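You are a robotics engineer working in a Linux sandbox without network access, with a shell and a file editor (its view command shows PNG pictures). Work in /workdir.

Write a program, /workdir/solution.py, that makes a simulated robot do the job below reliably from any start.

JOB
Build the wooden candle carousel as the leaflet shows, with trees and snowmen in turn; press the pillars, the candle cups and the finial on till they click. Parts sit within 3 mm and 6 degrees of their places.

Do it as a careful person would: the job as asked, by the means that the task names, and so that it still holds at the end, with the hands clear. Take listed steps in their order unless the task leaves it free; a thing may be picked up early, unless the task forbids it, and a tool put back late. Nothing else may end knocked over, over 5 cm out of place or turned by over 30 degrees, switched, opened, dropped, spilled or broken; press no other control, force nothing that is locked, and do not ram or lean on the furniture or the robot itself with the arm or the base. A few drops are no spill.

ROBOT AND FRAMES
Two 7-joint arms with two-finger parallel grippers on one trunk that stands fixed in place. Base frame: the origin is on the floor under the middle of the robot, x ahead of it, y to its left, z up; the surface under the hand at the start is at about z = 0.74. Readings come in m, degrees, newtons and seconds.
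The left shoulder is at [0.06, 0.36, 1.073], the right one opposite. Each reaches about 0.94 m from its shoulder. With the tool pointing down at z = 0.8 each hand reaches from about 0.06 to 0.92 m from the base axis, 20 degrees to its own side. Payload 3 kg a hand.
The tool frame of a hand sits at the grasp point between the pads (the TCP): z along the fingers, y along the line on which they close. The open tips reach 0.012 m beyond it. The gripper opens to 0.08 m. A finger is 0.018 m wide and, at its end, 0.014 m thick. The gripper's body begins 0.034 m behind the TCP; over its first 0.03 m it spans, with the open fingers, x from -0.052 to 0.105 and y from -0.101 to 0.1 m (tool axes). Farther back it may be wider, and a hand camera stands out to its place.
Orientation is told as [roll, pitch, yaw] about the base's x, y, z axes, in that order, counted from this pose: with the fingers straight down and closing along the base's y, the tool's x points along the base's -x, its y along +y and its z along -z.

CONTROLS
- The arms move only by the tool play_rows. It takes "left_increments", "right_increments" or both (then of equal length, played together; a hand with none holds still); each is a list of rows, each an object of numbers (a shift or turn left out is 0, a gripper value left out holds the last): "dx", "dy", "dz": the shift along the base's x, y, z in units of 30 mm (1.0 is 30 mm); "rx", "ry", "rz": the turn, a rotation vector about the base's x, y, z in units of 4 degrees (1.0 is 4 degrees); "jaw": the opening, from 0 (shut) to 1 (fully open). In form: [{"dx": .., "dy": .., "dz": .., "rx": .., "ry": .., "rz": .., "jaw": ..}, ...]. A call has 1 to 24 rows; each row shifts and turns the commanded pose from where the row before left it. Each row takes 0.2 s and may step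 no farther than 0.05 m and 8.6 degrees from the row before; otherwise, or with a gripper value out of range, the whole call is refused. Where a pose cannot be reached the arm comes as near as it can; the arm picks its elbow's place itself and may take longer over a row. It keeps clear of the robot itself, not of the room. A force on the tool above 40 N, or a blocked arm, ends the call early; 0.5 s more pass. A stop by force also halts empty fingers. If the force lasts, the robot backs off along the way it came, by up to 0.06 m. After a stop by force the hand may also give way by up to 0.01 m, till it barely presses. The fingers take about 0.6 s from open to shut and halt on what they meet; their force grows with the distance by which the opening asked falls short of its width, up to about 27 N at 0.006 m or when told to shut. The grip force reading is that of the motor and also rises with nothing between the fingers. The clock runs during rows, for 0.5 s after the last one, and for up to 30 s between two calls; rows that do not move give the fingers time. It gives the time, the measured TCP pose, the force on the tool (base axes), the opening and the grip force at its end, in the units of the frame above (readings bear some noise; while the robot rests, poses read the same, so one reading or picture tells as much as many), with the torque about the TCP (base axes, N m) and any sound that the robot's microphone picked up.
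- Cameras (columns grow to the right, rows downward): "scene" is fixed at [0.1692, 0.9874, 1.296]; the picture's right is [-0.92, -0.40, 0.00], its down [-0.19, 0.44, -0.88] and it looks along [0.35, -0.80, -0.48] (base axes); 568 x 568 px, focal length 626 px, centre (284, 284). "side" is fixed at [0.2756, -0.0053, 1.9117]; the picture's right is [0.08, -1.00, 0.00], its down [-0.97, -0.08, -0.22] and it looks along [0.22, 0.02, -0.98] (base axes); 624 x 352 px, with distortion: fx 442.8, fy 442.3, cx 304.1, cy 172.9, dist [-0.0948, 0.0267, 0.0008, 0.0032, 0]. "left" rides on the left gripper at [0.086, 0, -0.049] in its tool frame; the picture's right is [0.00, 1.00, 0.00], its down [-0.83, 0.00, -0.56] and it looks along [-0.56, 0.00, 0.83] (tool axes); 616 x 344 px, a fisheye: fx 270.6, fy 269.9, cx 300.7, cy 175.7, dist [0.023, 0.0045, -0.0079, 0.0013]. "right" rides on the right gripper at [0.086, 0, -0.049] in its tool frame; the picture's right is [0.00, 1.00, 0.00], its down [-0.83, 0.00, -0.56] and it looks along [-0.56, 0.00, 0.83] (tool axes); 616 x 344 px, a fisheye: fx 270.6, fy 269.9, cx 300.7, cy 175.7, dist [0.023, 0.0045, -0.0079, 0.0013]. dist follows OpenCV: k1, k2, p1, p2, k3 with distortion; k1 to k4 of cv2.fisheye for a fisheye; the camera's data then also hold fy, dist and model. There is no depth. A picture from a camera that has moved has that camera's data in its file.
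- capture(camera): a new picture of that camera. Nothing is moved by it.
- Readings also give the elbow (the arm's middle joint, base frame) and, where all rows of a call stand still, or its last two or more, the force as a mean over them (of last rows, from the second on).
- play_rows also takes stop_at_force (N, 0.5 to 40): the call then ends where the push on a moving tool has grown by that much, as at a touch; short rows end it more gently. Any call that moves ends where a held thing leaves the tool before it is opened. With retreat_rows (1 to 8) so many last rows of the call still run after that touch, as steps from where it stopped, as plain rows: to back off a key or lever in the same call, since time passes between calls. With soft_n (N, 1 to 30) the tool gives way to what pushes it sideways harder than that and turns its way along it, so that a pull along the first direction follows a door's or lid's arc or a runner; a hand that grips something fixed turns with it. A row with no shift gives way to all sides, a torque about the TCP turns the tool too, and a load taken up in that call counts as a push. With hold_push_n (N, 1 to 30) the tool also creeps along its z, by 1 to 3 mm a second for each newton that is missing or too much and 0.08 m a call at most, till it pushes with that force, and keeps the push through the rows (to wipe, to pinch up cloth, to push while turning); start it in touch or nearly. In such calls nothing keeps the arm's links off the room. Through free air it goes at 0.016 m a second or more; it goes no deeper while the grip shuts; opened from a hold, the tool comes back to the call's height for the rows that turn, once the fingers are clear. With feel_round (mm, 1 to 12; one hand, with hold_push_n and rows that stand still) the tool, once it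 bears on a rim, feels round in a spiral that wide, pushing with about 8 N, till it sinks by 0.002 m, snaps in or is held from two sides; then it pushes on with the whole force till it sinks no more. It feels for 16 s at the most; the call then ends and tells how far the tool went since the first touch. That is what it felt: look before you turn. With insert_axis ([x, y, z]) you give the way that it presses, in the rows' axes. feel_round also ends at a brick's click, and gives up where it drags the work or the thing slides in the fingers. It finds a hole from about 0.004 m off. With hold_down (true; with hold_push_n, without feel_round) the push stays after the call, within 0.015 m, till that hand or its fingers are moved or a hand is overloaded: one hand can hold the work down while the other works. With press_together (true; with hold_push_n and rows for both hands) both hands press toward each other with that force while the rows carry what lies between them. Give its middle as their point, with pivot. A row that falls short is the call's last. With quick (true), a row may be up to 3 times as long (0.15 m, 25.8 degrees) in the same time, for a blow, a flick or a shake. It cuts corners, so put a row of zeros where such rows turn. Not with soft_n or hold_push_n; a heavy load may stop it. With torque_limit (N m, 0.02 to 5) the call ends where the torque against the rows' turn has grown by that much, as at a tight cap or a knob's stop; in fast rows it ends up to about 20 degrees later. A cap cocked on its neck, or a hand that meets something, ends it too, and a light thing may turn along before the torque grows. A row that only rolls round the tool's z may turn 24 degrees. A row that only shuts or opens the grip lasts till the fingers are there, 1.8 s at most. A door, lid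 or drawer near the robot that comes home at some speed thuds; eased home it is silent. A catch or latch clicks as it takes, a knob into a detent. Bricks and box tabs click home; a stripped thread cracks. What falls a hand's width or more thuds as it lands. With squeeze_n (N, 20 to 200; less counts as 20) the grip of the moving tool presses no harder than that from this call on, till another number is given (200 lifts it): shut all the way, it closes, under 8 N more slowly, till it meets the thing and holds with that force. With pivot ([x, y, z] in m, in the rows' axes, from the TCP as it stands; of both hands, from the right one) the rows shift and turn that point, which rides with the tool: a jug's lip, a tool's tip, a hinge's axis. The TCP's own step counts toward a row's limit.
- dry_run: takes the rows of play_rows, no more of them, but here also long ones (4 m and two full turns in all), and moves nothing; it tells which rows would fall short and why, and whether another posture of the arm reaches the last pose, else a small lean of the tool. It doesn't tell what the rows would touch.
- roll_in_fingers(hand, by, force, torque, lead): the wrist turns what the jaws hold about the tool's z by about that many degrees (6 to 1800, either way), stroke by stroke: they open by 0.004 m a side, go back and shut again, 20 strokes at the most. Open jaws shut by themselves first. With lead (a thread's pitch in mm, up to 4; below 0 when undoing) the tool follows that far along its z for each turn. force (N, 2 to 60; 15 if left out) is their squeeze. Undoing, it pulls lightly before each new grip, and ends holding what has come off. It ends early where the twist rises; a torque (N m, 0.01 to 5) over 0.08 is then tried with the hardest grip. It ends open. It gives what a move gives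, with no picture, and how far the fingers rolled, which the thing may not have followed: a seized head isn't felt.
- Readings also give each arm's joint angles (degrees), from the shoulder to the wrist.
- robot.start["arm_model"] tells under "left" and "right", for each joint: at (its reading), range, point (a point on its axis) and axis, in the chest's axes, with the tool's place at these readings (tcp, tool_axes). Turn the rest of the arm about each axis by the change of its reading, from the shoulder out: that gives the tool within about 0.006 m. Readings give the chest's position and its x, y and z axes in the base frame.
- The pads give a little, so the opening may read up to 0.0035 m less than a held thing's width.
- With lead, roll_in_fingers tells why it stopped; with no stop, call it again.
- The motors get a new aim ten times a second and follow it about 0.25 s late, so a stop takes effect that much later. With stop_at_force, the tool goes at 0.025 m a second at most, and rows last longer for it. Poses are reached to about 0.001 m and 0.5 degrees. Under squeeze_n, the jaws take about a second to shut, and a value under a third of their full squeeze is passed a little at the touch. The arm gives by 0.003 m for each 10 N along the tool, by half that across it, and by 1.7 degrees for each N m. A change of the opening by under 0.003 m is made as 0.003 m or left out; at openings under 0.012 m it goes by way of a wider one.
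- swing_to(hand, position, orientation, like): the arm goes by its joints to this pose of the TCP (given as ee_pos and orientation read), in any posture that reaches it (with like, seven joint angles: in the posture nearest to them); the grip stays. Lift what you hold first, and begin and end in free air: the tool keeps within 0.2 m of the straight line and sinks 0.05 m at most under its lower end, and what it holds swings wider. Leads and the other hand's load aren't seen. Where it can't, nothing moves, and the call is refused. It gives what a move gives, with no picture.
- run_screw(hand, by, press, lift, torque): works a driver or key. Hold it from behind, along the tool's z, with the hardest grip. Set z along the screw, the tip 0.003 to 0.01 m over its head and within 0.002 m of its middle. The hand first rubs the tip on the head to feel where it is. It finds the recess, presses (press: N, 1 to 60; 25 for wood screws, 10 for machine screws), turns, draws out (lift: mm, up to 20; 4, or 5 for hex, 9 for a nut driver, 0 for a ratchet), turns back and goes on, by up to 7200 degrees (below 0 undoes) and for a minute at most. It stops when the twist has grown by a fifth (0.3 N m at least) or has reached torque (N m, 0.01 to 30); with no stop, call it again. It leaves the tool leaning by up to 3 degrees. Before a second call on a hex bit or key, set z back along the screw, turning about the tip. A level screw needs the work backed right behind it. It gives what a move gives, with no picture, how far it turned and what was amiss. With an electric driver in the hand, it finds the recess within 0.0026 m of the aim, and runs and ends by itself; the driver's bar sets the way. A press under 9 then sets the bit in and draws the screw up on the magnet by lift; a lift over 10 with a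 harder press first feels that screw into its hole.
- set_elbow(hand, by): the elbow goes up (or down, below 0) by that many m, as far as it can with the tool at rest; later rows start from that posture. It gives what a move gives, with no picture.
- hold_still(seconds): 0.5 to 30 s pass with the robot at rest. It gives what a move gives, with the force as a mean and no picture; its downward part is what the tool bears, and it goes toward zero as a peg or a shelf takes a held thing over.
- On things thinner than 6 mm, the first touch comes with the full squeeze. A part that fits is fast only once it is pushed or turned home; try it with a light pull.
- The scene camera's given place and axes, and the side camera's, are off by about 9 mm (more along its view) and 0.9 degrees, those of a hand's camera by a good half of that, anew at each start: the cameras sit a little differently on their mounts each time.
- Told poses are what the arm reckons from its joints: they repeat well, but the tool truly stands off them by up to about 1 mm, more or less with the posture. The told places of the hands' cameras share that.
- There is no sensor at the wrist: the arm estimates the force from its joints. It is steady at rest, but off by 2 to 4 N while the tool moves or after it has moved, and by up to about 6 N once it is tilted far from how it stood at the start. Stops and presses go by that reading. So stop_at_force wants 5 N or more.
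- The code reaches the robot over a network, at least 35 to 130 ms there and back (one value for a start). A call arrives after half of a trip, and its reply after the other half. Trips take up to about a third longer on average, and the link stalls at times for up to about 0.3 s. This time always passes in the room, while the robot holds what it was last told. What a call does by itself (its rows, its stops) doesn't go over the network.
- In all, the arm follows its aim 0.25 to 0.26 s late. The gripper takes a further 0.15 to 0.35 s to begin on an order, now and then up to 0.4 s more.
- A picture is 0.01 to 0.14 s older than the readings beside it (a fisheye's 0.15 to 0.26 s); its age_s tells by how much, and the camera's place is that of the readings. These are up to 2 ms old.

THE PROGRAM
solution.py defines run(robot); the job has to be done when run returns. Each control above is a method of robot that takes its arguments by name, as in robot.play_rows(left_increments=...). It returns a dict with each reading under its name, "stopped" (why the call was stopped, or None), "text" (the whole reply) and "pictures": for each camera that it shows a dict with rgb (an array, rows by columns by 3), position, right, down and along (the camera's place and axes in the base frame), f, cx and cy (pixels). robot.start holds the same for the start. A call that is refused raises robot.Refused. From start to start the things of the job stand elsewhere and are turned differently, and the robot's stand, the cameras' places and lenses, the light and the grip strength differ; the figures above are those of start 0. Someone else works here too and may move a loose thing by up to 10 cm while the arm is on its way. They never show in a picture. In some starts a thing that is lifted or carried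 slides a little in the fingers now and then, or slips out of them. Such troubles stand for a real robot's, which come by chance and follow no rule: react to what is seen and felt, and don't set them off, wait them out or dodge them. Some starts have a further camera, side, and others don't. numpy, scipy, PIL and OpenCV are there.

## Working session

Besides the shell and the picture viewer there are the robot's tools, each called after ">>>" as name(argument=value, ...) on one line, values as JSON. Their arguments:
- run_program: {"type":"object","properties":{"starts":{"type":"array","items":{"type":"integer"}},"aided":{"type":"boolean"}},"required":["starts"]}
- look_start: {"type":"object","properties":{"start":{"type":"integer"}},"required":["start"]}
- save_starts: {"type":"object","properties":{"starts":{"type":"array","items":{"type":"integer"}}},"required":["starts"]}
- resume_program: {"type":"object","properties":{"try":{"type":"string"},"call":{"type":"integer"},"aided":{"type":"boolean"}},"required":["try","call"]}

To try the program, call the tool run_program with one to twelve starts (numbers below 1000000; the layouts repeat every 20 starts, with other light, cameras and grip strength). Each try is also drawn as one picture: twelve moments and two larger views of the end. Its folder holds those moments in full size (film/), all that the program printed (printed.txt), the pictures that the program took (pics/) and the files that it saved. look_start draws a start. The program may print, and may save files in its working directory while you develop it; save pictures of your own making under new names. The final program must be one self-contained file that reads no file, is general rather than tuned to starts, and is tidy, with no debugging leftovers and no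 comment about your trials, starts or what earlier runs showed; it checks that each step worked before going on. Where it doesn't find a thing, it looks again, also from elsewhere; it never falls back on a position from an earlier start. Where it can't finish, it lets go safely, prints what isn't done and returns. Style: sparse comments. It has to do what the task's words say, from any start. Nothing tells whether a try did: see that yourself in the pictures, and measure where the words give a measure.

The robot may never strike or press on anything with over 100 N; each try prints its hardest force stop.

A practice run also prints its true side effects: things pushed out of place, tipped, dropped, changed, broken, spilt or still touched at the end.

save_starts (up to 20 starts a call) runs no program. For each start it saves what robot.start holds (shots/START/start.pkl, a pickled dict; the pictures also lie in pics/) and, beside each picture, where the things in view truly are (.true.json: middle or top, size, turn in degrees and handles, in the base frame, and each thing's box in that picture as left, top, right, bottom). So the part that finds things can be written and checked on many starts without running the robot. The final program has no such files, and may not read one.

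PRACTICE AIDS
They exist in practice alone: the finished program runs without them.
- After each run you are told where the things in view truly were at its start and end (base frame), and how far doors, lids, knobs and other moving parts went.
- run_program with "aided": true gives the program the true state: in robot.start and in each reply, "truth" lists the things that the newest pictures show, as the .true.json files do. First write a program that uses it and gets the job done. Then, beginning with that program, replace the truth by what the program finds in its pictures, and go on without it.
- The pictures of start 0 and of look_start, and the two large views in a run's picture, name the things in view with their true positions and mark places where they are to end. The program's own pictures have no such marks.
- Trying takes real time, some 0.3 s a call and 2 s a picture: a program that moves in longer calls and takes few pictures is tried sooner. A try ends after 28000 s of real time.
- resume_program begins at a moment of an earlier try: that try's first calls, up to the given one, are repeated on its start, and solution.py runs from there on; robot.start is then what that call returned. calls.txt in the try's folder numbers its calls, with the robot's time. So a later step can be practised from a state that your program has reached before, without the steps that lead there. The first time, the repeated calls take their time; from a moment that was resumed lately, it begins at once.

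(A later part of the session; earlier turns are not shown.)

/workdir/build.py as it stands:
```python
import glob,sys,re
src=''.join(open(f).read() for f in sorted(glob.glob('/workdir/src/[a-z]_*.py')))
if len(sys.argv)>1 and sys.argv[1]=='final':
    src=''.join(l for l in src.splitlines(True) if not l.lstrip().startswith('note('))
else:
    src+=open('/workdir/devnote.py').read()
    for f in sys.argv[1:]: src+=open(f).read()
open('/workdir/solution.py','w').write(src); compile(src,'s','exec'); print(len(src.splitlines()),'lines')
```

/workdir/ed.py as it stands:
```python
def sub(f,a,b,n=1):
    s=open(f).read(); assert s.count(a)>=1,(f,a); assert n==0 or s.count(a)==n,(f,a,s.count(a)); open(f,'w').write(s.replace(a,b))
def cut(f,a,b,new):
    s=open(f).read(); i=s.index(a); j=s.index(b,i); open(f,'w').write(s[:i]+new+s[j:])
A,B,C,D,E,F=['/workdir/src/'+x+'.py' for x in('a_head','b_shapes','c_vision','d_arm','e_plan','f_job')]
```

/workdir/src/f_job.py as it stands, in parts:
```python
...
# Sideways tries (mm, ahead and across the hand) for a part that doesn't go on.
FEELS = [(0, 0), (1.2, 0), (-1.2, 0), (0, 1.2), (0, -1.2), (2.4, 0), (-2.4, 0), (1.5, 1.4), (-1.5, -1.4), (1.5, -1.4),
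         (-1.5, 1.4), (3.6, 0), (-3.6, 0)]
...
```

>>> run_program(starts=[200,202,203,204,211,212,213])

```text
start 200: the program ran to its end; ended at 1203 s after 641 calls; force stops 0; side effects: none; picture: runs/015_start200/film.png
truly, at the start (base frame, m): carousel base middle [0.538, 0.014, 0.761], turned -95.0 degrees; carousel turntable middle [0.634, 0.27, 0.835], turned 33.0 degrees; wooden snowman middle [0.337, -0.073, 0.77], turned -56.0 degrees; red candle middle [0.524, -0.174, 0.779], turned -96.0 degrees; wooden fir tree middle [0.346, -0.311, 0.771], turned 138.0 degrees; red candle middle [0.518, -0.234, 0.779], turned -96.0 degrees; wooden snowman middle [0.685, -0.229, 0.77], turned 179.0 degrees; red candle middle [0.512, -0.293, 0.779], turned -96.0 degrees; wooden fir tree middle [0.686, -0.359, 0.771], turned 129.0 degrees; red candle middle [0.506, -0.353, 0.779], turned -96.0 degrees; carousel top frame middle [0.656, 0.484, 0.751], turned -122.0 degrees; carousel fan middle [0.402, 0.396, 0.757], turned 39.0 degrees; carousel pillar middle [0.587, -0.18, 0.81], turned -96.0 degrees; candle cup middle [0.332, -0.179, 0.754], turned 172.0 degrees; carousel pillar middle [0.581, -0.24, 0.81], turned -96.0 degrees; candle cup middle [0.447, -0.188, 0.754], turned 2.0 degrees
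truly, at the end (base frame, m): carousel base middle [0.538, 0.014, 0.761], turned -95.0 degrees; carousel turntable middle [0.537, 0.014, 0.86], turned -142.0 degrees; wooden snowman middle [0.512, -0.006, 0.804], turned 173.0 degrees; red candle middle [0.45, 0.021, 0.81], turned -59.0 degrees; wooden fir tree middle [0.557, -0.011, 0.805], turned 59.0 degrees; red candle middle [0.545, 0.102, 0.81], turned -95.0 degrees; wooden snowman middle [0.562, 0.034, 0.804], turned 174.0 degrees; red candle middle [0.53, -0.074, 0.81], turned -96.0 degrees; wooden fir tree middle [0.517, 0.039, 0.805], turned -46.0 degrees; red candle middle [0.625, 0.007, 0.81], turned -72.0 degrees; carousel top frame middle [0.538, 0.014, 0.888], turned 176.0 degrees; carousel fan middle [0.538, 0.014, 0.929], turned 39.0 degrees; carousel pillar middle [0.495, 0.064, 0.825], turned -96.0 degrees; candle cup middle [0.625, 0.007, 0.776], turned -180.0 degrees; carousel pillar middle [0.58, -0.036, 0.825], turned -97.0 degrees; candle cup middle [0.45, 0.021, 0.776], turned 1.0 degrees
the cup is not where it was; looking again
The carousel is built.

start 202: the program ran to its end; ended at 1136 s after 592 calls; force stops 0; side effects: none; picture: runs/015_start202/film.png
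truly, at the start (base frame, m): carousel base middle [0.603, 0.183, 0.761], turned 4.0 degrees; carousel turntable middle [0.652, 0.387, 0.835], turned -171.0 degrees; wooden snowman middle [0.413, 0.149, 0.77], turned 173.0 degrees; red candle middle [0.578, -0.01, 0.779], turned -90.0 degrees; wooden fir tree middle [0.525, -0.033, 0.771], turned 3.0 degrees; red candle middle [0.578, -0.07, 0.779], turned -90.0 degrees; wooden snowman middle [0.469, -0.193, 0.77], turned 156.0 degrees; red candle middle [0.578, -0.13, 0.779], turned -90.0 degrees; wooden fir tree middle [0.468, -0.13, 0.771], turned 85.0 degrees; red candle middle [0.578, -0.19, 0.779], turned -90.0 degrees; carousel top frame middle [0.761, 0.559, 0.751], turned -93.0 degrees; carousel fan middle [0.435, 0.583, 0.757], turned 147.0 degrees; carousel pillar middle [0.642, -0.01, 0.81], turned -90.0 degrees; candle cup middle [0.428, 0.059, 0.754], turned -174.0 degrees; carousel pillar middle [0.642, -0.07, 0.81], turned -90.0 degrees; candle cup middle [0.459, -0.002, 0.754], turned 151.0 degrees
truly, at the end (base frame, m): carousel base middle [0.603, 0.183, 0.761], turned 4.0 degrees; carousel turntable middle [0.603, 0.183, 0.86], turned -171.0 degrees; wooden snowman middle [0.598, 0.215, 0.804], turned -152.0 degrees; red candle middle [0.515, 0.177, 0.81], turned -102.0 degrees; wooden fir tree middle [0.635, 0.188, 0.805], turned -81.0 degrees; red candle middle [0.61, 0.095, 0.81], turned -90.0 degrees; wooden snowman middle [0.608, 0.152, 0.804], turned 131.0 degrees; red candle middle [0.691, 0.19, 0.81], turned -90.0 degrees; wooden fir tree middle [0.572, 0.178, 0.805], turned -34.0 degrees; red candle middle [0.597, 0.272, 0.81], turned -90.0 degrees; carousel top frame middle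 [0.603, 0.184, 0.888], turned -176.0 degrees; carousel fan middle [0.603, 0.183, 0.929], turned 148.0 degrees; carousel pillar middle [0.653, 0.14, 0.825], turned -90.0 degrees; candle cup middle [0.691, 0.19, 0.776], turned -170.0 degrees; carousel pillar middle [0.646, 0.233, 0.825], turned -90.0 degrees; candle cup middle [0.609, 0.096, 0.776], turned 116.0 degrees
The carousel is built.

start 203: the program ran to its end; ended at 1282 s after 687 calls; force stops 0; side effects: none; picture: runs/015_start203/film.png
truly, at the start (base frame, m): carousel base middle [0.612, 0.144, 0.761], turned 83.0 degrees; carousel turntable middle [0.64, 0.329, 0.835], turned -87.0 degrees; wooden snowman middle [0.483, -0.35, 0.77], turned -59.0 degrees; red candle middle [0.573, -0.038, 0.779], turned -89.0 degrees; wooden fir tree middle [0.781, -0.086, 0.771], turned -36.0 degrees; red candle middle [0.574, -0.098, 0.779], turned -89.0 degrees; wooden snowman middle [0.366, 0.142, 0.77], turned 61.0 degrees; red candle middle [0.575, -0.158, 0.779], turned -89.0 degrees; wooden fir tree middle [0.734, -0.237, 0.771], turned 107.0 degrees; red candle middle [0.577, -0.218, 0.779], turned -89.0 degrees; carousel top frame middle [0.749, 0.535, 0.751], turned 50.0 degrees; carousel fan middle [0.449, 0.564, 0.757], turned -108.0 degrees; carousel pillar middle [0.637, -0.037, 0.81], turned -89.0 degrees; candle cup middle [0.451, -0.08, 0.754], turned 36.0 degrees; carousel pillar middle [0.638, -0.097, 0.81], turned -89.0 degrees; candle cup middle [0.435, -0.221, 0.754], turned 104.0 degrees
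truly, at the end (base frame, m): carousel base middle [0.613, 0.145, 0.761], turned 83.0 degrees; carousel turntable middle [0.613, 0.145, 0.86], turned 11.0 degrees; wooden snowman middle [0.619, 0.114, 0.804], turned -43.0 degrees; red candle middle [0.525, 0.156, 0.81], turned -77.0 degrees; wooden fir tree middle [0.581, 0.139, 0.805], turned -96.0 degrees; red candle middle [0.624, 0.233, 0.81], turned -89.0 degrees; wooden snowman middle [0.606, 0.177, 0.804], turned 148.0 degrees; red candle middle [0.701, 0.133, 0.81], turned -124.0 degrees; wooden fir tree middle [0.644, 0.152, 0.805], turned -154.0 degrees; red candle middle [0.602, 0.057, 0.81], turned -113.0 degrees; carousel top frame middle [0.613, 0.145, 0.888], turned -8.0 degrees; carousel fan middle [0.612, 0.146, 0.929], turned -108.0 degrees; carousel pillar middle [0.573, 0.197, 0.825], turned -89.0 degrees; candle cup middle [0.7, 0.134, 0.776], turned 73.0 degrees; carousel pillar middle [0.665, 0.185, 0.825], turned -90.0 degrees; candle cup middle [0.624, 0.232, 0.776], turned 107.0 degrees
the right arm stopped: stopped in row 4 (right hand): the held thing left the tool; the commanded pose is now the measured one; looking again
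The carousel is built.

start 204: the program ran to its end; ended at 1036 s after 563 calls; force stops 0; side effects: none; picture: runs/015_start204/film.png
truly, at the start (base frame, m): carousel base middle [0.602, 0.12, 0.761], turned -79.0 degrees; carousel turntable middle [0.668, 0.372, 0.835], turned -91.0 degrees; wooden snowman middle [0.377, -0.073, 0.77], turned -15.0 degrees; red candle middle [0.57, -0.072, 0.779], turned -88.0 degrees; wooden fir tree middle [0.403, -0.161, 0.771], turned 178.0 degrees; red candle middle [0.572, -0.132, 0.779], turned -88.0 degrees; wooden snowman middle [0.37, -0.249, 0.77], turned 178.0 degrees; red candle middle [0.574, -0.192, 0.779], turned -88.0 degrees; wooden fir tree middle [0.372, -0.34, 0.771], turned 126.0 degrees; red candle middle [0.576, -0.252, 0.779], turned -88.0 degrees; carousel top frame middle [0.777, 0.513, 0.751], turned 103.0 degrees; carousel fan middle [0.494, 0.509, 0.757], turned -95.0 degrees; carousel pillar middle [0.634, -0.07, 0.81], turned -88.0 degrees; candle cup middle [0.706, -0.135, 0.754], turned 47.0 degrees; carousel pillar middle [0.636, -0.13, 0.81], turned -88.0 degrees; candle cup middle [0.497, -0.17, 0.754], turned 134.0 degrees
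truly, at the end (base frame, m): carousel base middle [0.602, 0.12, 0.761], turned -79.0 degrees; carousel turntable middle [0.602, 0.119, 0.86], turned 148.0 degrees; wooden snowman middle [0.585, 0.092, 0.804], turned -161.0 degrees; red candle middle [0.689, 0.136, 0.81], turned -100.0 degrees; wooden fir tree middle [0.629, 0.102, 0.805], turned 88.0 degrees; red candle middle [0.516, 0.104, 0.81], turned 176.0 degrees; wooden snowman middle [0.619, 0.147, 0.804], turned 178.0 degrees; red candle middle [0.586, 0.206, 0.81], turned -87.0 degrees; wooden fir tree middle [0.575, 0.137, 0.805], turned -45.0 degrees; red candle middle [0.619, 0.033, 0.81], turned -101.0 degrees; carousel top frame middle [0.602, 0.12, 0.888], turned 10.0 degrees; carousel fan middle [0.602, 0.12, 0.929], turned -87.0 degrees; carousel pillar middle [0.548, 0.157, 0.825], turned -88.0 degrees; candle cup middle [0.516, 0.103, 0.776], turned 26.0 degrees; carousel pillar middle [0.64, 0.174, 0.825], turned -89.0 degrees; candle cup middle [0.586, 0.206, 0.776], turned 61.0 degrees
The carousel is built.

start 211: the program ran to its end; ended at 1193 s after 645 calls; force stops 0; side effects: none; picture: runs/015_start211/film.png
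truly, at the start (base frame, m): carousel base middle [0.506, 0.047, 0.761], turned -91.0 degrees; carousel turntable middle [0.642, 0.268, 0.835], turned -172.0 degrees; wooden snowman middle [0.415, -0.314, 0.77], turned 151.0 degrees; red candle middle [0.536, -0.111, 0.779], turned -91.0 degrees; wooden fir tree middle [0.33, -0.175, 0.771], turned -77.0 degrees; red candle middle [0.535, -0.171, 0.779], turned -91.0 degrees; wooden snowman middle [0.686, -0.069, 0.77], turned -54.0 degrees; red candle middle [0.534, -0.231, 0.779], turned -91.0 degrees; wooden fir tree middle [0.704, -0.163, 0.771], turned -154.0 degrees; red candle middle [0.533, -0.291, 0.779], turned -91.0 degrees; carousel top frame middle [0.702, 0.471, 0.751], turned -81.0 degrees; carousel fan middle [0.424, 0.484, 0.757], turned -154.0 degrees; carousel pillar middle [0.6, -0.113, 0.81], turned -91.0 degrees; candle cup middle [0.34, -0.119, 0.754], turned -143.0 degrees; carousel pillar middle [0.599, -0.173, 0.81], turned -91.0 degrees; candle cup middle [0.347, 0.058, 0.754], turned -98.0 degrees
truly, at the end (base frame, m): carousel base middle [0.505, 0.046, 0.761], turned -90.0 degrees; carousel turntable middle [0.505, 0.045, 0.86], turned 27.0 degrees; wooden snowman middle [0.49, 0.074, 0.804], turned -23.0 degrees; red candle middle [0.417, 0.046, 0.81], turned 149.0 degrees; wooden fir tree middle [0.476, 0.031, 0.805], turned 99.0 degrees; red candle middle [0.506, 0.134, 0.81], turned -92.0 degrees; wooden snowman middle [0.519, 0.017, 0.804], turned -69.0 degrees; red candle middle [0.505, -0.043, 0.81], turned -91.0 degrees; wooden fir tree middle [0.533, 0.06, 0.805], turned -63.0 degrees; red candle middle [0.594, 0.045, 0.81], turned -67.0 degrees; carousel top frame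 middle [0.506, 0.046, 0.888], turned -90.0 degrees; carousel fan middle [0.505, 0.045, 0.929], turned -159.0 degrees; carousel pillar middle [0.459, 0.093, 0.825], turned -90.0 degrees; candle cup middle [0.506, 0.134, 0.776], turned -104.0 degrees; carousel pillar middle [0.552, 0.092, 0.825], turned -92.0 degrees; candle cup middle [0.417, 0.046, 0.776], turned -79.0 degrees
the cup was missed; looking again
The carousel is built.

start 212: the program ran to its end; ended at 1090 s after 565 calls; force stops 0; side effects: none; picture: runs/015_start212/film.png
truly, at the start (base frame, m): carousel base middle [0.516, 0.226, 0.761], turned 93.0 degrees; carousel turntable middle [0.708, 0.359, 0.835], turned -87.0 degrees; wooden snowman middle [0.701, 0.207, 0.77], turned 162.0 degrees; red candle middle [0.573, 0.055, 0.779], turned -82.0 degrees; wooden fir tree middle [0.863, -0.152, 0.771], turned -84.0 degrees; red candle middle [0.582, -0.004, 0.779], turned -82.0 degrees; wooden snowman middle [0.562, -0.207, 0.77], turned -104.0 degrees; red candle middle [0.59, -0.064, 0.779], turned -82.0 degrees; wooden fir tree middle [0.487, -0.005, 0.771], turned 12.0 degrees; red candle middle [0.598, -0.123, 0.779], turned -82.0 degrees; carousel top frame middle [0.859, 0.539, 0.751], turned -91.0 degrees; carousel fan middle [0.524, 0.592, 0.757], turned -93.0 degrees; carousel pillar middle [0.637, 0.064, 0.81], turned -82.0 degrees; candle cup middle [0.535, -0.281, 0.754], turned 127.0 degrees; carousel pillar middle [0.645, 0.005, 0.81], turned -82.0 degrees; candle cup middle [0.43, -0.125, 0.754], turned -14.0 degrees
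truly, at the end (base frame, m): carousel base middle [0.516, 0.227, 0.761], turned 92.0 degrees; carousel turntable middle [0.516, 0.226, 0.86], turned -7.0 degrees; wooden snowman middle [0.485, 0.23, 0.804], turned -133.0 degrees; red candle middle [0.428, 0.223, 0.81], turned -81.0 degrees; wooden fir tree middle [0.512, 0.195, 0.805], turned -36.0 degrees; red candle middle [0.513, 0.315, 0.81], turned -70.0 degrees; wooden snowman middle [0.548, 0.223, 0.804], turned -26.0 degrees; red candle middle [0.604, 0.23, 0.81], turned -69.0 degrees; wooden fir tree middle [0.521, 0.258, 0.805], turned 47.0 degrees; red candle middle [0.52, 0.138, 0.81], turned -82.0 degrees; carousel top frame middle [0.516, 0.227, 0.888], turned -178.0 degrees; carousel fan middle [0.516, 0.227, 0.929], turned -93.0 degrees; carousel pillar middle [0.472, 0.178, 0.825], turned -82.0 degrees; candle cup middle [0.52, 0.139, 0.776], turned 116.0 degrees; carousel pillar middle [0.561, 0.275, 0.825], turned -82.0 degrees; candle cup middle [0.604, 0.23, 0.776], turned -21.0 degrees
The carousel is built.

start 213: the program ran to its end; ended at 1181 s after 654 calls; force stops 0; side effects: none; picture: runs/015_start213/film.png
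truly, at the start (base frame, m): carousel base middle [0.498, 0.107, 0.761], turned -32.0 degrees; carousel turntable middle [0.74, 0.223, 0.835], turned -63.0 degrees; wooden snowman middle [0.744, 0.069, 0.77], turned 122.0 degrees; red candle middle [0.632, -0.158, 0.779], turned -85.0 degrees; wooden fir tree middle [0.499, -0.193, 0.771], turned 172.0 degrees; red candle middle [0.637, -0.218, 0.779], turned -85.0 degrees; wooden snowman middle [0.746, -0.004, 0.77], turned 74.0 degrees; red candle middle [0.643, -0.278, 0.779], turned -85.0 degrees; wooden fir tree middle [0.486, -0.421, 0.771], turned 51.0 degrees; red candle middle [0.648, -0.337, 0.779], turned -85.0 degrees; carousel top frame middle [0.723, 0.488, 0.751], turned 71.0 degrees; carousel fan middle [0.496, 0.429, 0.757], turned 96.0 degrees; carousel pillar middle [0.696, -0.152, 0.81], turned -85.0 degrees; candle cup middle [0.565, -0.16, 0.754], turned -131.0 degrees; carousel pillar middle [0.701, -0.212, 0.81], turned -85.0 degrees; candle cup middle [0.664, -0.421, 0.754], turned 37.0 degrees
truly, at the end (base frame, m): carousel base middle [0.498, 0.107, 0.761], turned -31.0 degrees; carousel turntable middle [0.498, 0.107, 0.86], turned -3.0 degrees; wooden snowman middle [0.5, 0.139, 0.804], turned 109.0 degrees; red candle middle [0.544, 0.182, 0.81], turned -121.0 degrees; wooden fir tree middle [0.466, 0.109, 0.805], turned -75.0 degrees; red candle middle [0.423, 0.153, 0.81], turned -84.0 degrees; wooden snowman middle [0.497, 0.076, 0.804], turned 74.0 degrees; red candle middle [0.452, 0.032, 0.81], turned -97.0 degrees; wooden fir tree middle [0.53, 0.106, 0.805], turned 110.0 degrees; red candle middle [0.574, 0.061, 0.81], turned -85.0 degrees; carousel top frame middle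 [0.498, 0.108, 0.888], turned 59.0 degrees; carousel fan middle [0.498, 0.108, 0.929], turned 96.0 degrees; carousel pillar middle [0.483, 0.171, 0.825], turned -83.0 degrees; candle cup middle [0.452, 0.032, 0.776], turned -89.0 degrees; carousel pillar middle [0.514, 0.043, 0.825], turned -83.0 degrees; candle cup middle [0.423, 0.153, 0.776], turned 108.0 degrees
the finial is not where it was; looking again
The carousel is built.
```

```bash
cd /workdir; python3 lg.py 015 | grep -E "^015|!!|P[0-9.]* P|turn[0-9-]| h\.[0-4]| t\.[0-5]|at0\.[0-4]|   ex |GRIP|press" | cut -c1-300; ls runs/015_start203/film
```

```text
015_start200
   ex 4 <325 99 749 tip84 -117> [0.99 <325 99 750 tip85 -117> 0.99 <325 99 749 tip83 -117> 0.99 <325 99 750 tip84 -117>]
290 l snowman c1.2 p-33/-33: #35 h.33 SLID0.8 [-0.4 0.8 -2.7] [-0.3 -1.1 0.0] P1.0 C0.9 [-0.1 0.7 0.9] 0.1
656 l cup c0.4 p-16/-16: #76 h.31 SLID0.8 [0.9 -0.3 -4.0] [0.1 0.9 -0.1] P1.3 !snap17 C0.9 [-0.2 0.0 0.3] 0.2
776 r cup c2.9 p-8/-8: #91 at0.00 !! the cup is not where it was
950 r candle c0.4 p-8/-8: #112 P10.2 P9.9 P11.7 P11.3 P11.1 P0.5 C0.9 [0.1 -0.1 1.1] 0.2
1033 l candle c1.1 p-8/-8: #122 SLID0.9 [-0.2 0.5 1.7] [-0.1 0.5 0.0] P9.9 P1.0 C0.9 [-0.0 -0.3 -0.0] 1.3
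015_start202
   ex 4 <337 72 749 tip83 41> [0.99 <337 73 750 tip84 40> 0.99 <337 73 750 tip84 40> 0.99 <337 73 750 tip84 40>]
015_start203
   ex 4 <480 309 749 tip82 58> [0.99 <480 309 750 tip83 57> 0.99 <479 309 750 tip84 57> 0.98 <479 309 750 tip84 57>]
489 r pillar c0.0 p-8/-8: #62 !stopped in row 4 (right hand): the held thing left the tool; !! the right arm stopped: stopped in row 4 (right hand): the held thin
   ex 4 <659 -152 757 tip94 18> [0.80 <659 -152 758 tip94 18> 0.80 <659 -152 758 tip94 18> 0.80 <659 -152 758 tip94 18>]
844 r cup c1.1 p-30/-30: #95 h.34 SLID0.7 [-0.6 0.0 -3.4] [0.1 -2.7 0.1] P2.0 !snap14 C0.9 [0.1 0.2 0.6] 0.3
988 l candle c0.3 p-8/-8: #110 P9.7 P-0.2 C0.9 [0.1 0.3 1.2] 0.2
015_start204
   ex 4 <415 260 749 tip83 -118> [0.98 <415 261 750 tip84 -118> 0.98 <415 261 750 tip84 -118> 0.98 <415 261 750 tip84 -118>]
598 r cup c0.4 p-8/-8: #77 h.29 SLID0.8 [4.2 0.4 -0.4] [1.2 -3.8 0.0] SLID0.8 [-0.2 -0.1 1.3] [-0.0 2.5 -0.1] P1.7 !snap17 C0.9 [0.0 0.1 0.3] 0.3
808 l candle c0.4 p-8/-8: #102 P10.6 P0.9 C0.9 [0.3 -0.0 1.4] 0.4
935 l fan c0.7 p8/8: #117 h.12 SLID0.8 [-0.3 -0.1 0.1] [-0.0 -0.1 8.0] P-1.8 C0.8 [-0.2 0.2 -1.7] 0.0
015_start211
   ex 4 <373 109 750 tip83 160> [1.00 <373 109 749 tip83 159> 1.00 <373 109 749 tip83 159> 1.00 <373 109 749 tip83 159>]
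767 r cup c2.2 p24/24: #91 !! the cup was missed
1090 l fan c1.1 p16/16: #132 h.33 SLID0.7 [-0.6 -0.2 0.1] [0.3 -0.2 -4.8] P-2.0 C0.9 [0.2 0.1 -1.7] 0.1
015_start212
   ex 4 <603 396 751 tip85 45> [1.00 <603 396 750 tip84 44> 0.99 <603 396 750 tip85 44> 0.99 <603 396 750 tip83 44>]
835 l candle c0.4 p-8/-8: #97 P10.9 P1.0 C0.9 [0.3 -0.1 1.0] 0.1
015_start213
   ex 4 <786 139 749 tip84 -110> [0.96 <787 139 750 tip84 -112> 0.96 <787 139 750 tip84 -112> 0.96 <787 139 750 tip84 -112>]
200 l finial c8.4 p-16/0: GRIP42 #25 h.33 SLID0.5 [-1.1 0.3 -17.2] [0.4 0.1 0.0]
736 r cup c4.7 p-36/-36: #91 h.35 SLID0.6 [-4.5 0.4 -0.9] [0.4 -5.6 0.0] P1.6 !snap14 C0.9 [-0.4 0.3 -0.1] 0.1
813 l candle c0.6 p-16/-16: #101 P9.9 P10.3 P12.1 P12.5 P9.9 P0.6 C0.9 [-0.0 0.1 1.3] 0.2
1024 l finial c1.0 p40/40: #126 at0.00 !! the finial is not where it was
   ex 4 <620 275 750 tip87 65> [0.98 <621 275 750 tip84 67> 0.98 <621 275 750 tip84 67> 0.98 <621 275 750 tip85 67>]
1133 l finial c0.6 p-24/61: #141 h.24 SLID1.0 [-4.1 -0.0 -0.7] [-0.0 0.0 -0.0] P1.9 !snap12 C1.0 [-0.0 -0.2 1.1] 0.8
00_0s.png
01_41s.png
02_104s.png
03_151s.png
04_242s.png
05_339s.png
06_422s.png
07_583s.png
08_801s.png
09_988s.png
10_1156s.png
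11_1282s.png
```

View /workdir/runs/015_start203/film.png

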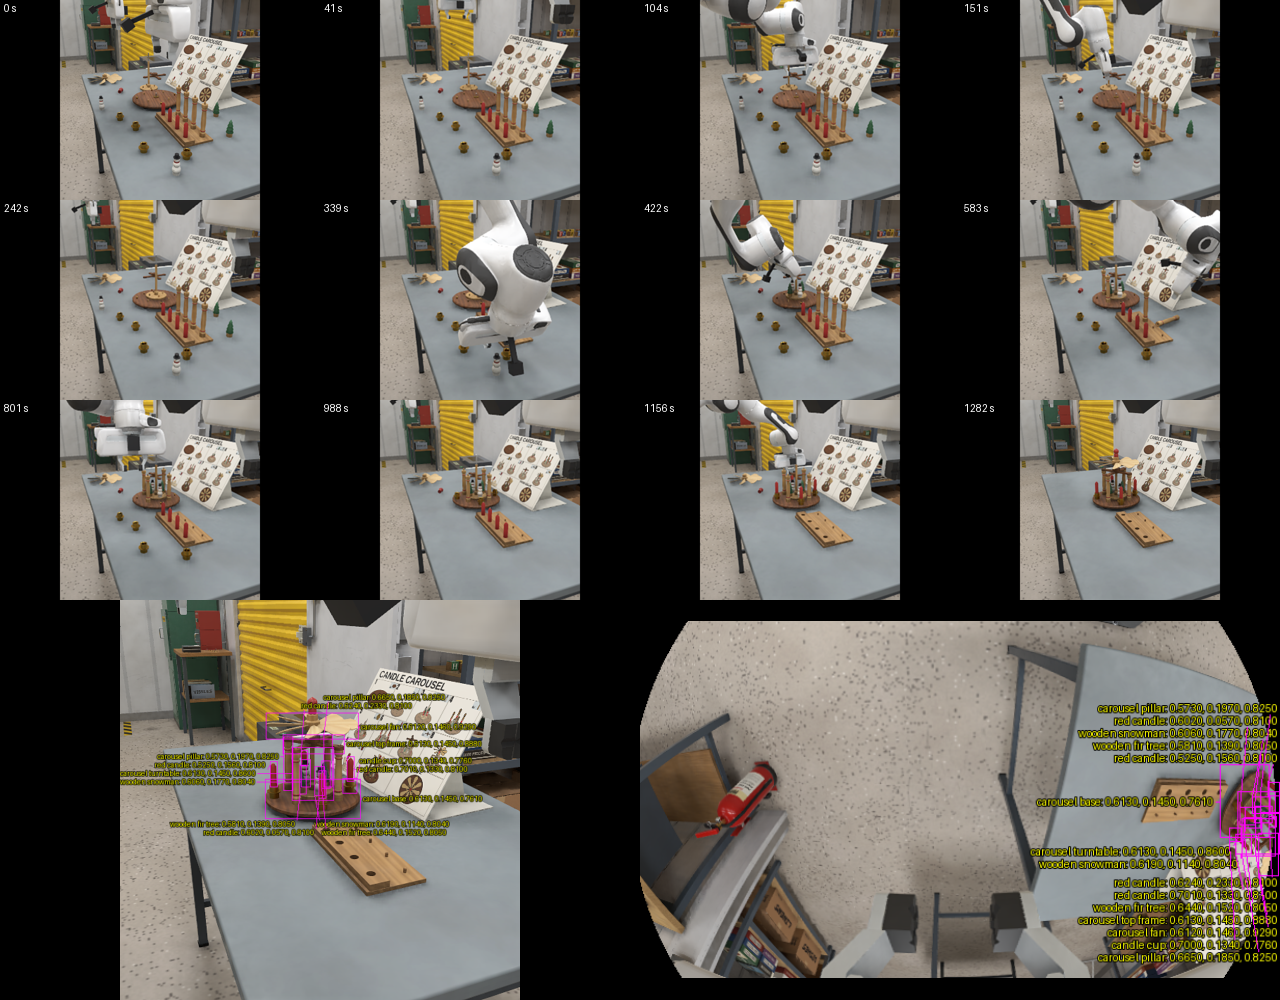

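```bash
cd /workdir && awk '$1>949 && $1<1000' runs/015_start200/log.txt | grep -vE "dry|play" | cut -c1-200 | head -24; awk '$1>812 && $1<870' runs/015_start213/log.txt | grep -vE "dry|play" | cut -c1-200 | head -22
```

```text
950.8 move cost 0.4 right <candle 505.6 -353.9 746.9 tip0.0 0.0> pick [505.6 -353.9 794.9|0.0 -8.0 156.0] -> <candle 625.7 6.4 777.7 tip0.0 0.0> place [625.7 6.4 825.7|0.0 -8.0 180.0]
958.1 picture 112
958.1 at pick 0.92 <candle 505.6 -353.9 746.9 tip0.0 0.0> <candle 504.8 -353.5 747.3 tip0.0 0.0>
965.2 picture 113
965.2 held candle 1.00 [1.03 0.06 0.42]
970.0 picture 114
970.0 held candle 0.90 [0.11 0.90 0.27]
970.0 track 0.84 <base 537.8 13.3 741.0 tip0.0 85.1 S>
972.8 aimed <candle 625.5 5.8 777.3 tip0.0 0.0> [0.03 -0.46 18.41]
972.8 picture 115
972.8 held candle 0.99 [-0.48 -0.15 0.01]
972.8 track 0.81 <base 537.8 13.4 740.9 tip0.0 85.1 S>
974.3 aimed <candle 625.4 5.8 777.2 tip0.0 0.0> [0.56 -0.22 15.58]
976.8 pushed candle 0 0 [-0.72 0.10 10.18]
980.0 pushed candle 1.20 0 [-0.92 0.30 9.88]
983.0 pushed candle -1.20 0 [0.73 0.33 11.67]
986.1 pushed candle 0 1.20 [0.17 -0.85 11.28]
989.3 pushed candle 0 -1.20 [0.17 0.75 11.08]
993.6 pushed candle 2.40 0 [-1.50 -0.19 0.48]
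997.4 picture 116
997.4 track 0.84 <base 537.9 13.4 740.9 tip0.0 85.1 S>
997.4 check candle 0.95 [0.19 -0.11 1.14] 0.25 False
997.4 state 18 real 762
997.4 move cost 0.8 right <candle 511.5 -294.1 745.8 tip0.0 0.0> pick [511.5 -294.1 793.8|0.0 -24.0 96.0] -> <candle 530.4 -74.3 777.2 tip0.0 0.0> place [530.4 -74.3 825.2|0.0 -24.0 96.0]
813.3 move cost 0.6 left <candle 632.3 -158.7 747.7 tip0.0 0.0> pick [632.3 -158.7 795.7|0.0 -16.0 -84.0] -> <candle 544.8 180.7 778.6 tip0.0 0.0> place [544.8 180.7 826.6|0.0 -16.0 -120.0]
821.8 picture 101
821.8 at pick 0.96 <candle 632.3 -158.7 747.7 tip0.0 0.0> <candle 633.0 -159.5 748.3 tip0.0 0.0>
829.1 picture 102
829.1 held candle 0.89 [0.51 0.45 0.75]
834.8 picture 103
834.8 held candle 0.92 [-0.49 0.15 -0.00]
834.8 track 0.89 <base 499.1 106.8 742.4 tip0.0 58.5 S>
837.5 aimed <candle 545.1 181.9 778.7 tip0.0 0.0> [0.28 -0.45 17.76]
837.5 picture 104
837.5 held candle 1.00 [-0.38 -0.33 0.13]
837.5 track 0.88 <base 499.0 107.0 742.5 tip0.0 58.5 S>
838.9 aimed <candle 545.0 182.1 778.8 tip0.0 0.0> [-0.43 0.18 14.66]
841.1 pushed candle 0 0 [-0.73 -0.92 9.86]
844.1 pushed candle 1.20 0 [-0.43 -0.72 10.26]
847.0 pushed candle -1.20 0 [0.74 0.65 12.06]
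849.5 pushed candle 0 1.20 [1.64 0.45 12.46]
853.0 pushed candle 0 -1.20 [-1.03 -0.52 9.86]
856.9 pushed candle 2.40 0 [-1.39 -1.35 0.56]
860.2 picture 105
860.2 track 0.88 <base 499.0 107.1 742.3 tip0.0 58.6 S>
860.2 check candle 0.96 [-0.03 0.19 1.33] 0.23 False
```

```bash
cd /workdir && python3 - <<'E'
import glob,collections
C=collections.defaultdict(collections.Counter)
for f in sorted(glob.glob('runs/0*/log.txt')):
    if int(f[5:8])<8: continue
    for l in open(f):
        w=l.split()
        if w[1]=='pushed' and float(w[7][:-1])<2.2: C[w[2]][w[3],w[4]]+=1
for k,v in C.items(): print(k,v.most_common())
E
```

```text
turntable [(('0', '0'), 41)]
tree [(('0', '0'), 76)]
snowman [(('0', '0'), 78)]
pillar [(('0', '0'), 151), (('-3.60', '0'), 1), (('3.60', '0'), 1)]
cup [(('0', '0'), 135), (('-1.20', '0'), 2), (('1.20', '0'), 1)]
candle [(('0', '0'), 108), (('1.20', '0'), 23), (('2.40', '0'), 2), (('1.50', '1.40'), 1)]
frame [(('0', '0'), 30)]
fan [(('0', '0'), 30)]
finial [(('0', '0'), 23), (('-2.40', '0'), 2), (('0', '1.20'), 1), (('-1.20', '0'), 1)]
```

```bash
cd /workdir && python3 - <<'E'
from ed import *
cut(F,"FEELS = [","PRESSES","""FEELS = [(0, 0), (1.2, 0), (-1.2, 0), (2.4, 0), (-2.4, 0), (0, 1.2), (0, -1.2), (1.5, 1.4), (-1.5, -1.4), (1.5, -1.4),
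         (-1.5, 1.4), (3.6, 0), (-3.6, 0)]
""")
E
cat > dropcfg.py <<'E'

DROP_FROM, DROP_MAX = (0, 1, 2, 3, 4, 5), 3
DROP_P = (0.3, 0.4, 0.35, 0.35, 0.4, 0.5, 0.5, 0.6)
E
cp -r src src_015; python3 build.py drops.py dropcfg.py
```

```text
2050 lines
```

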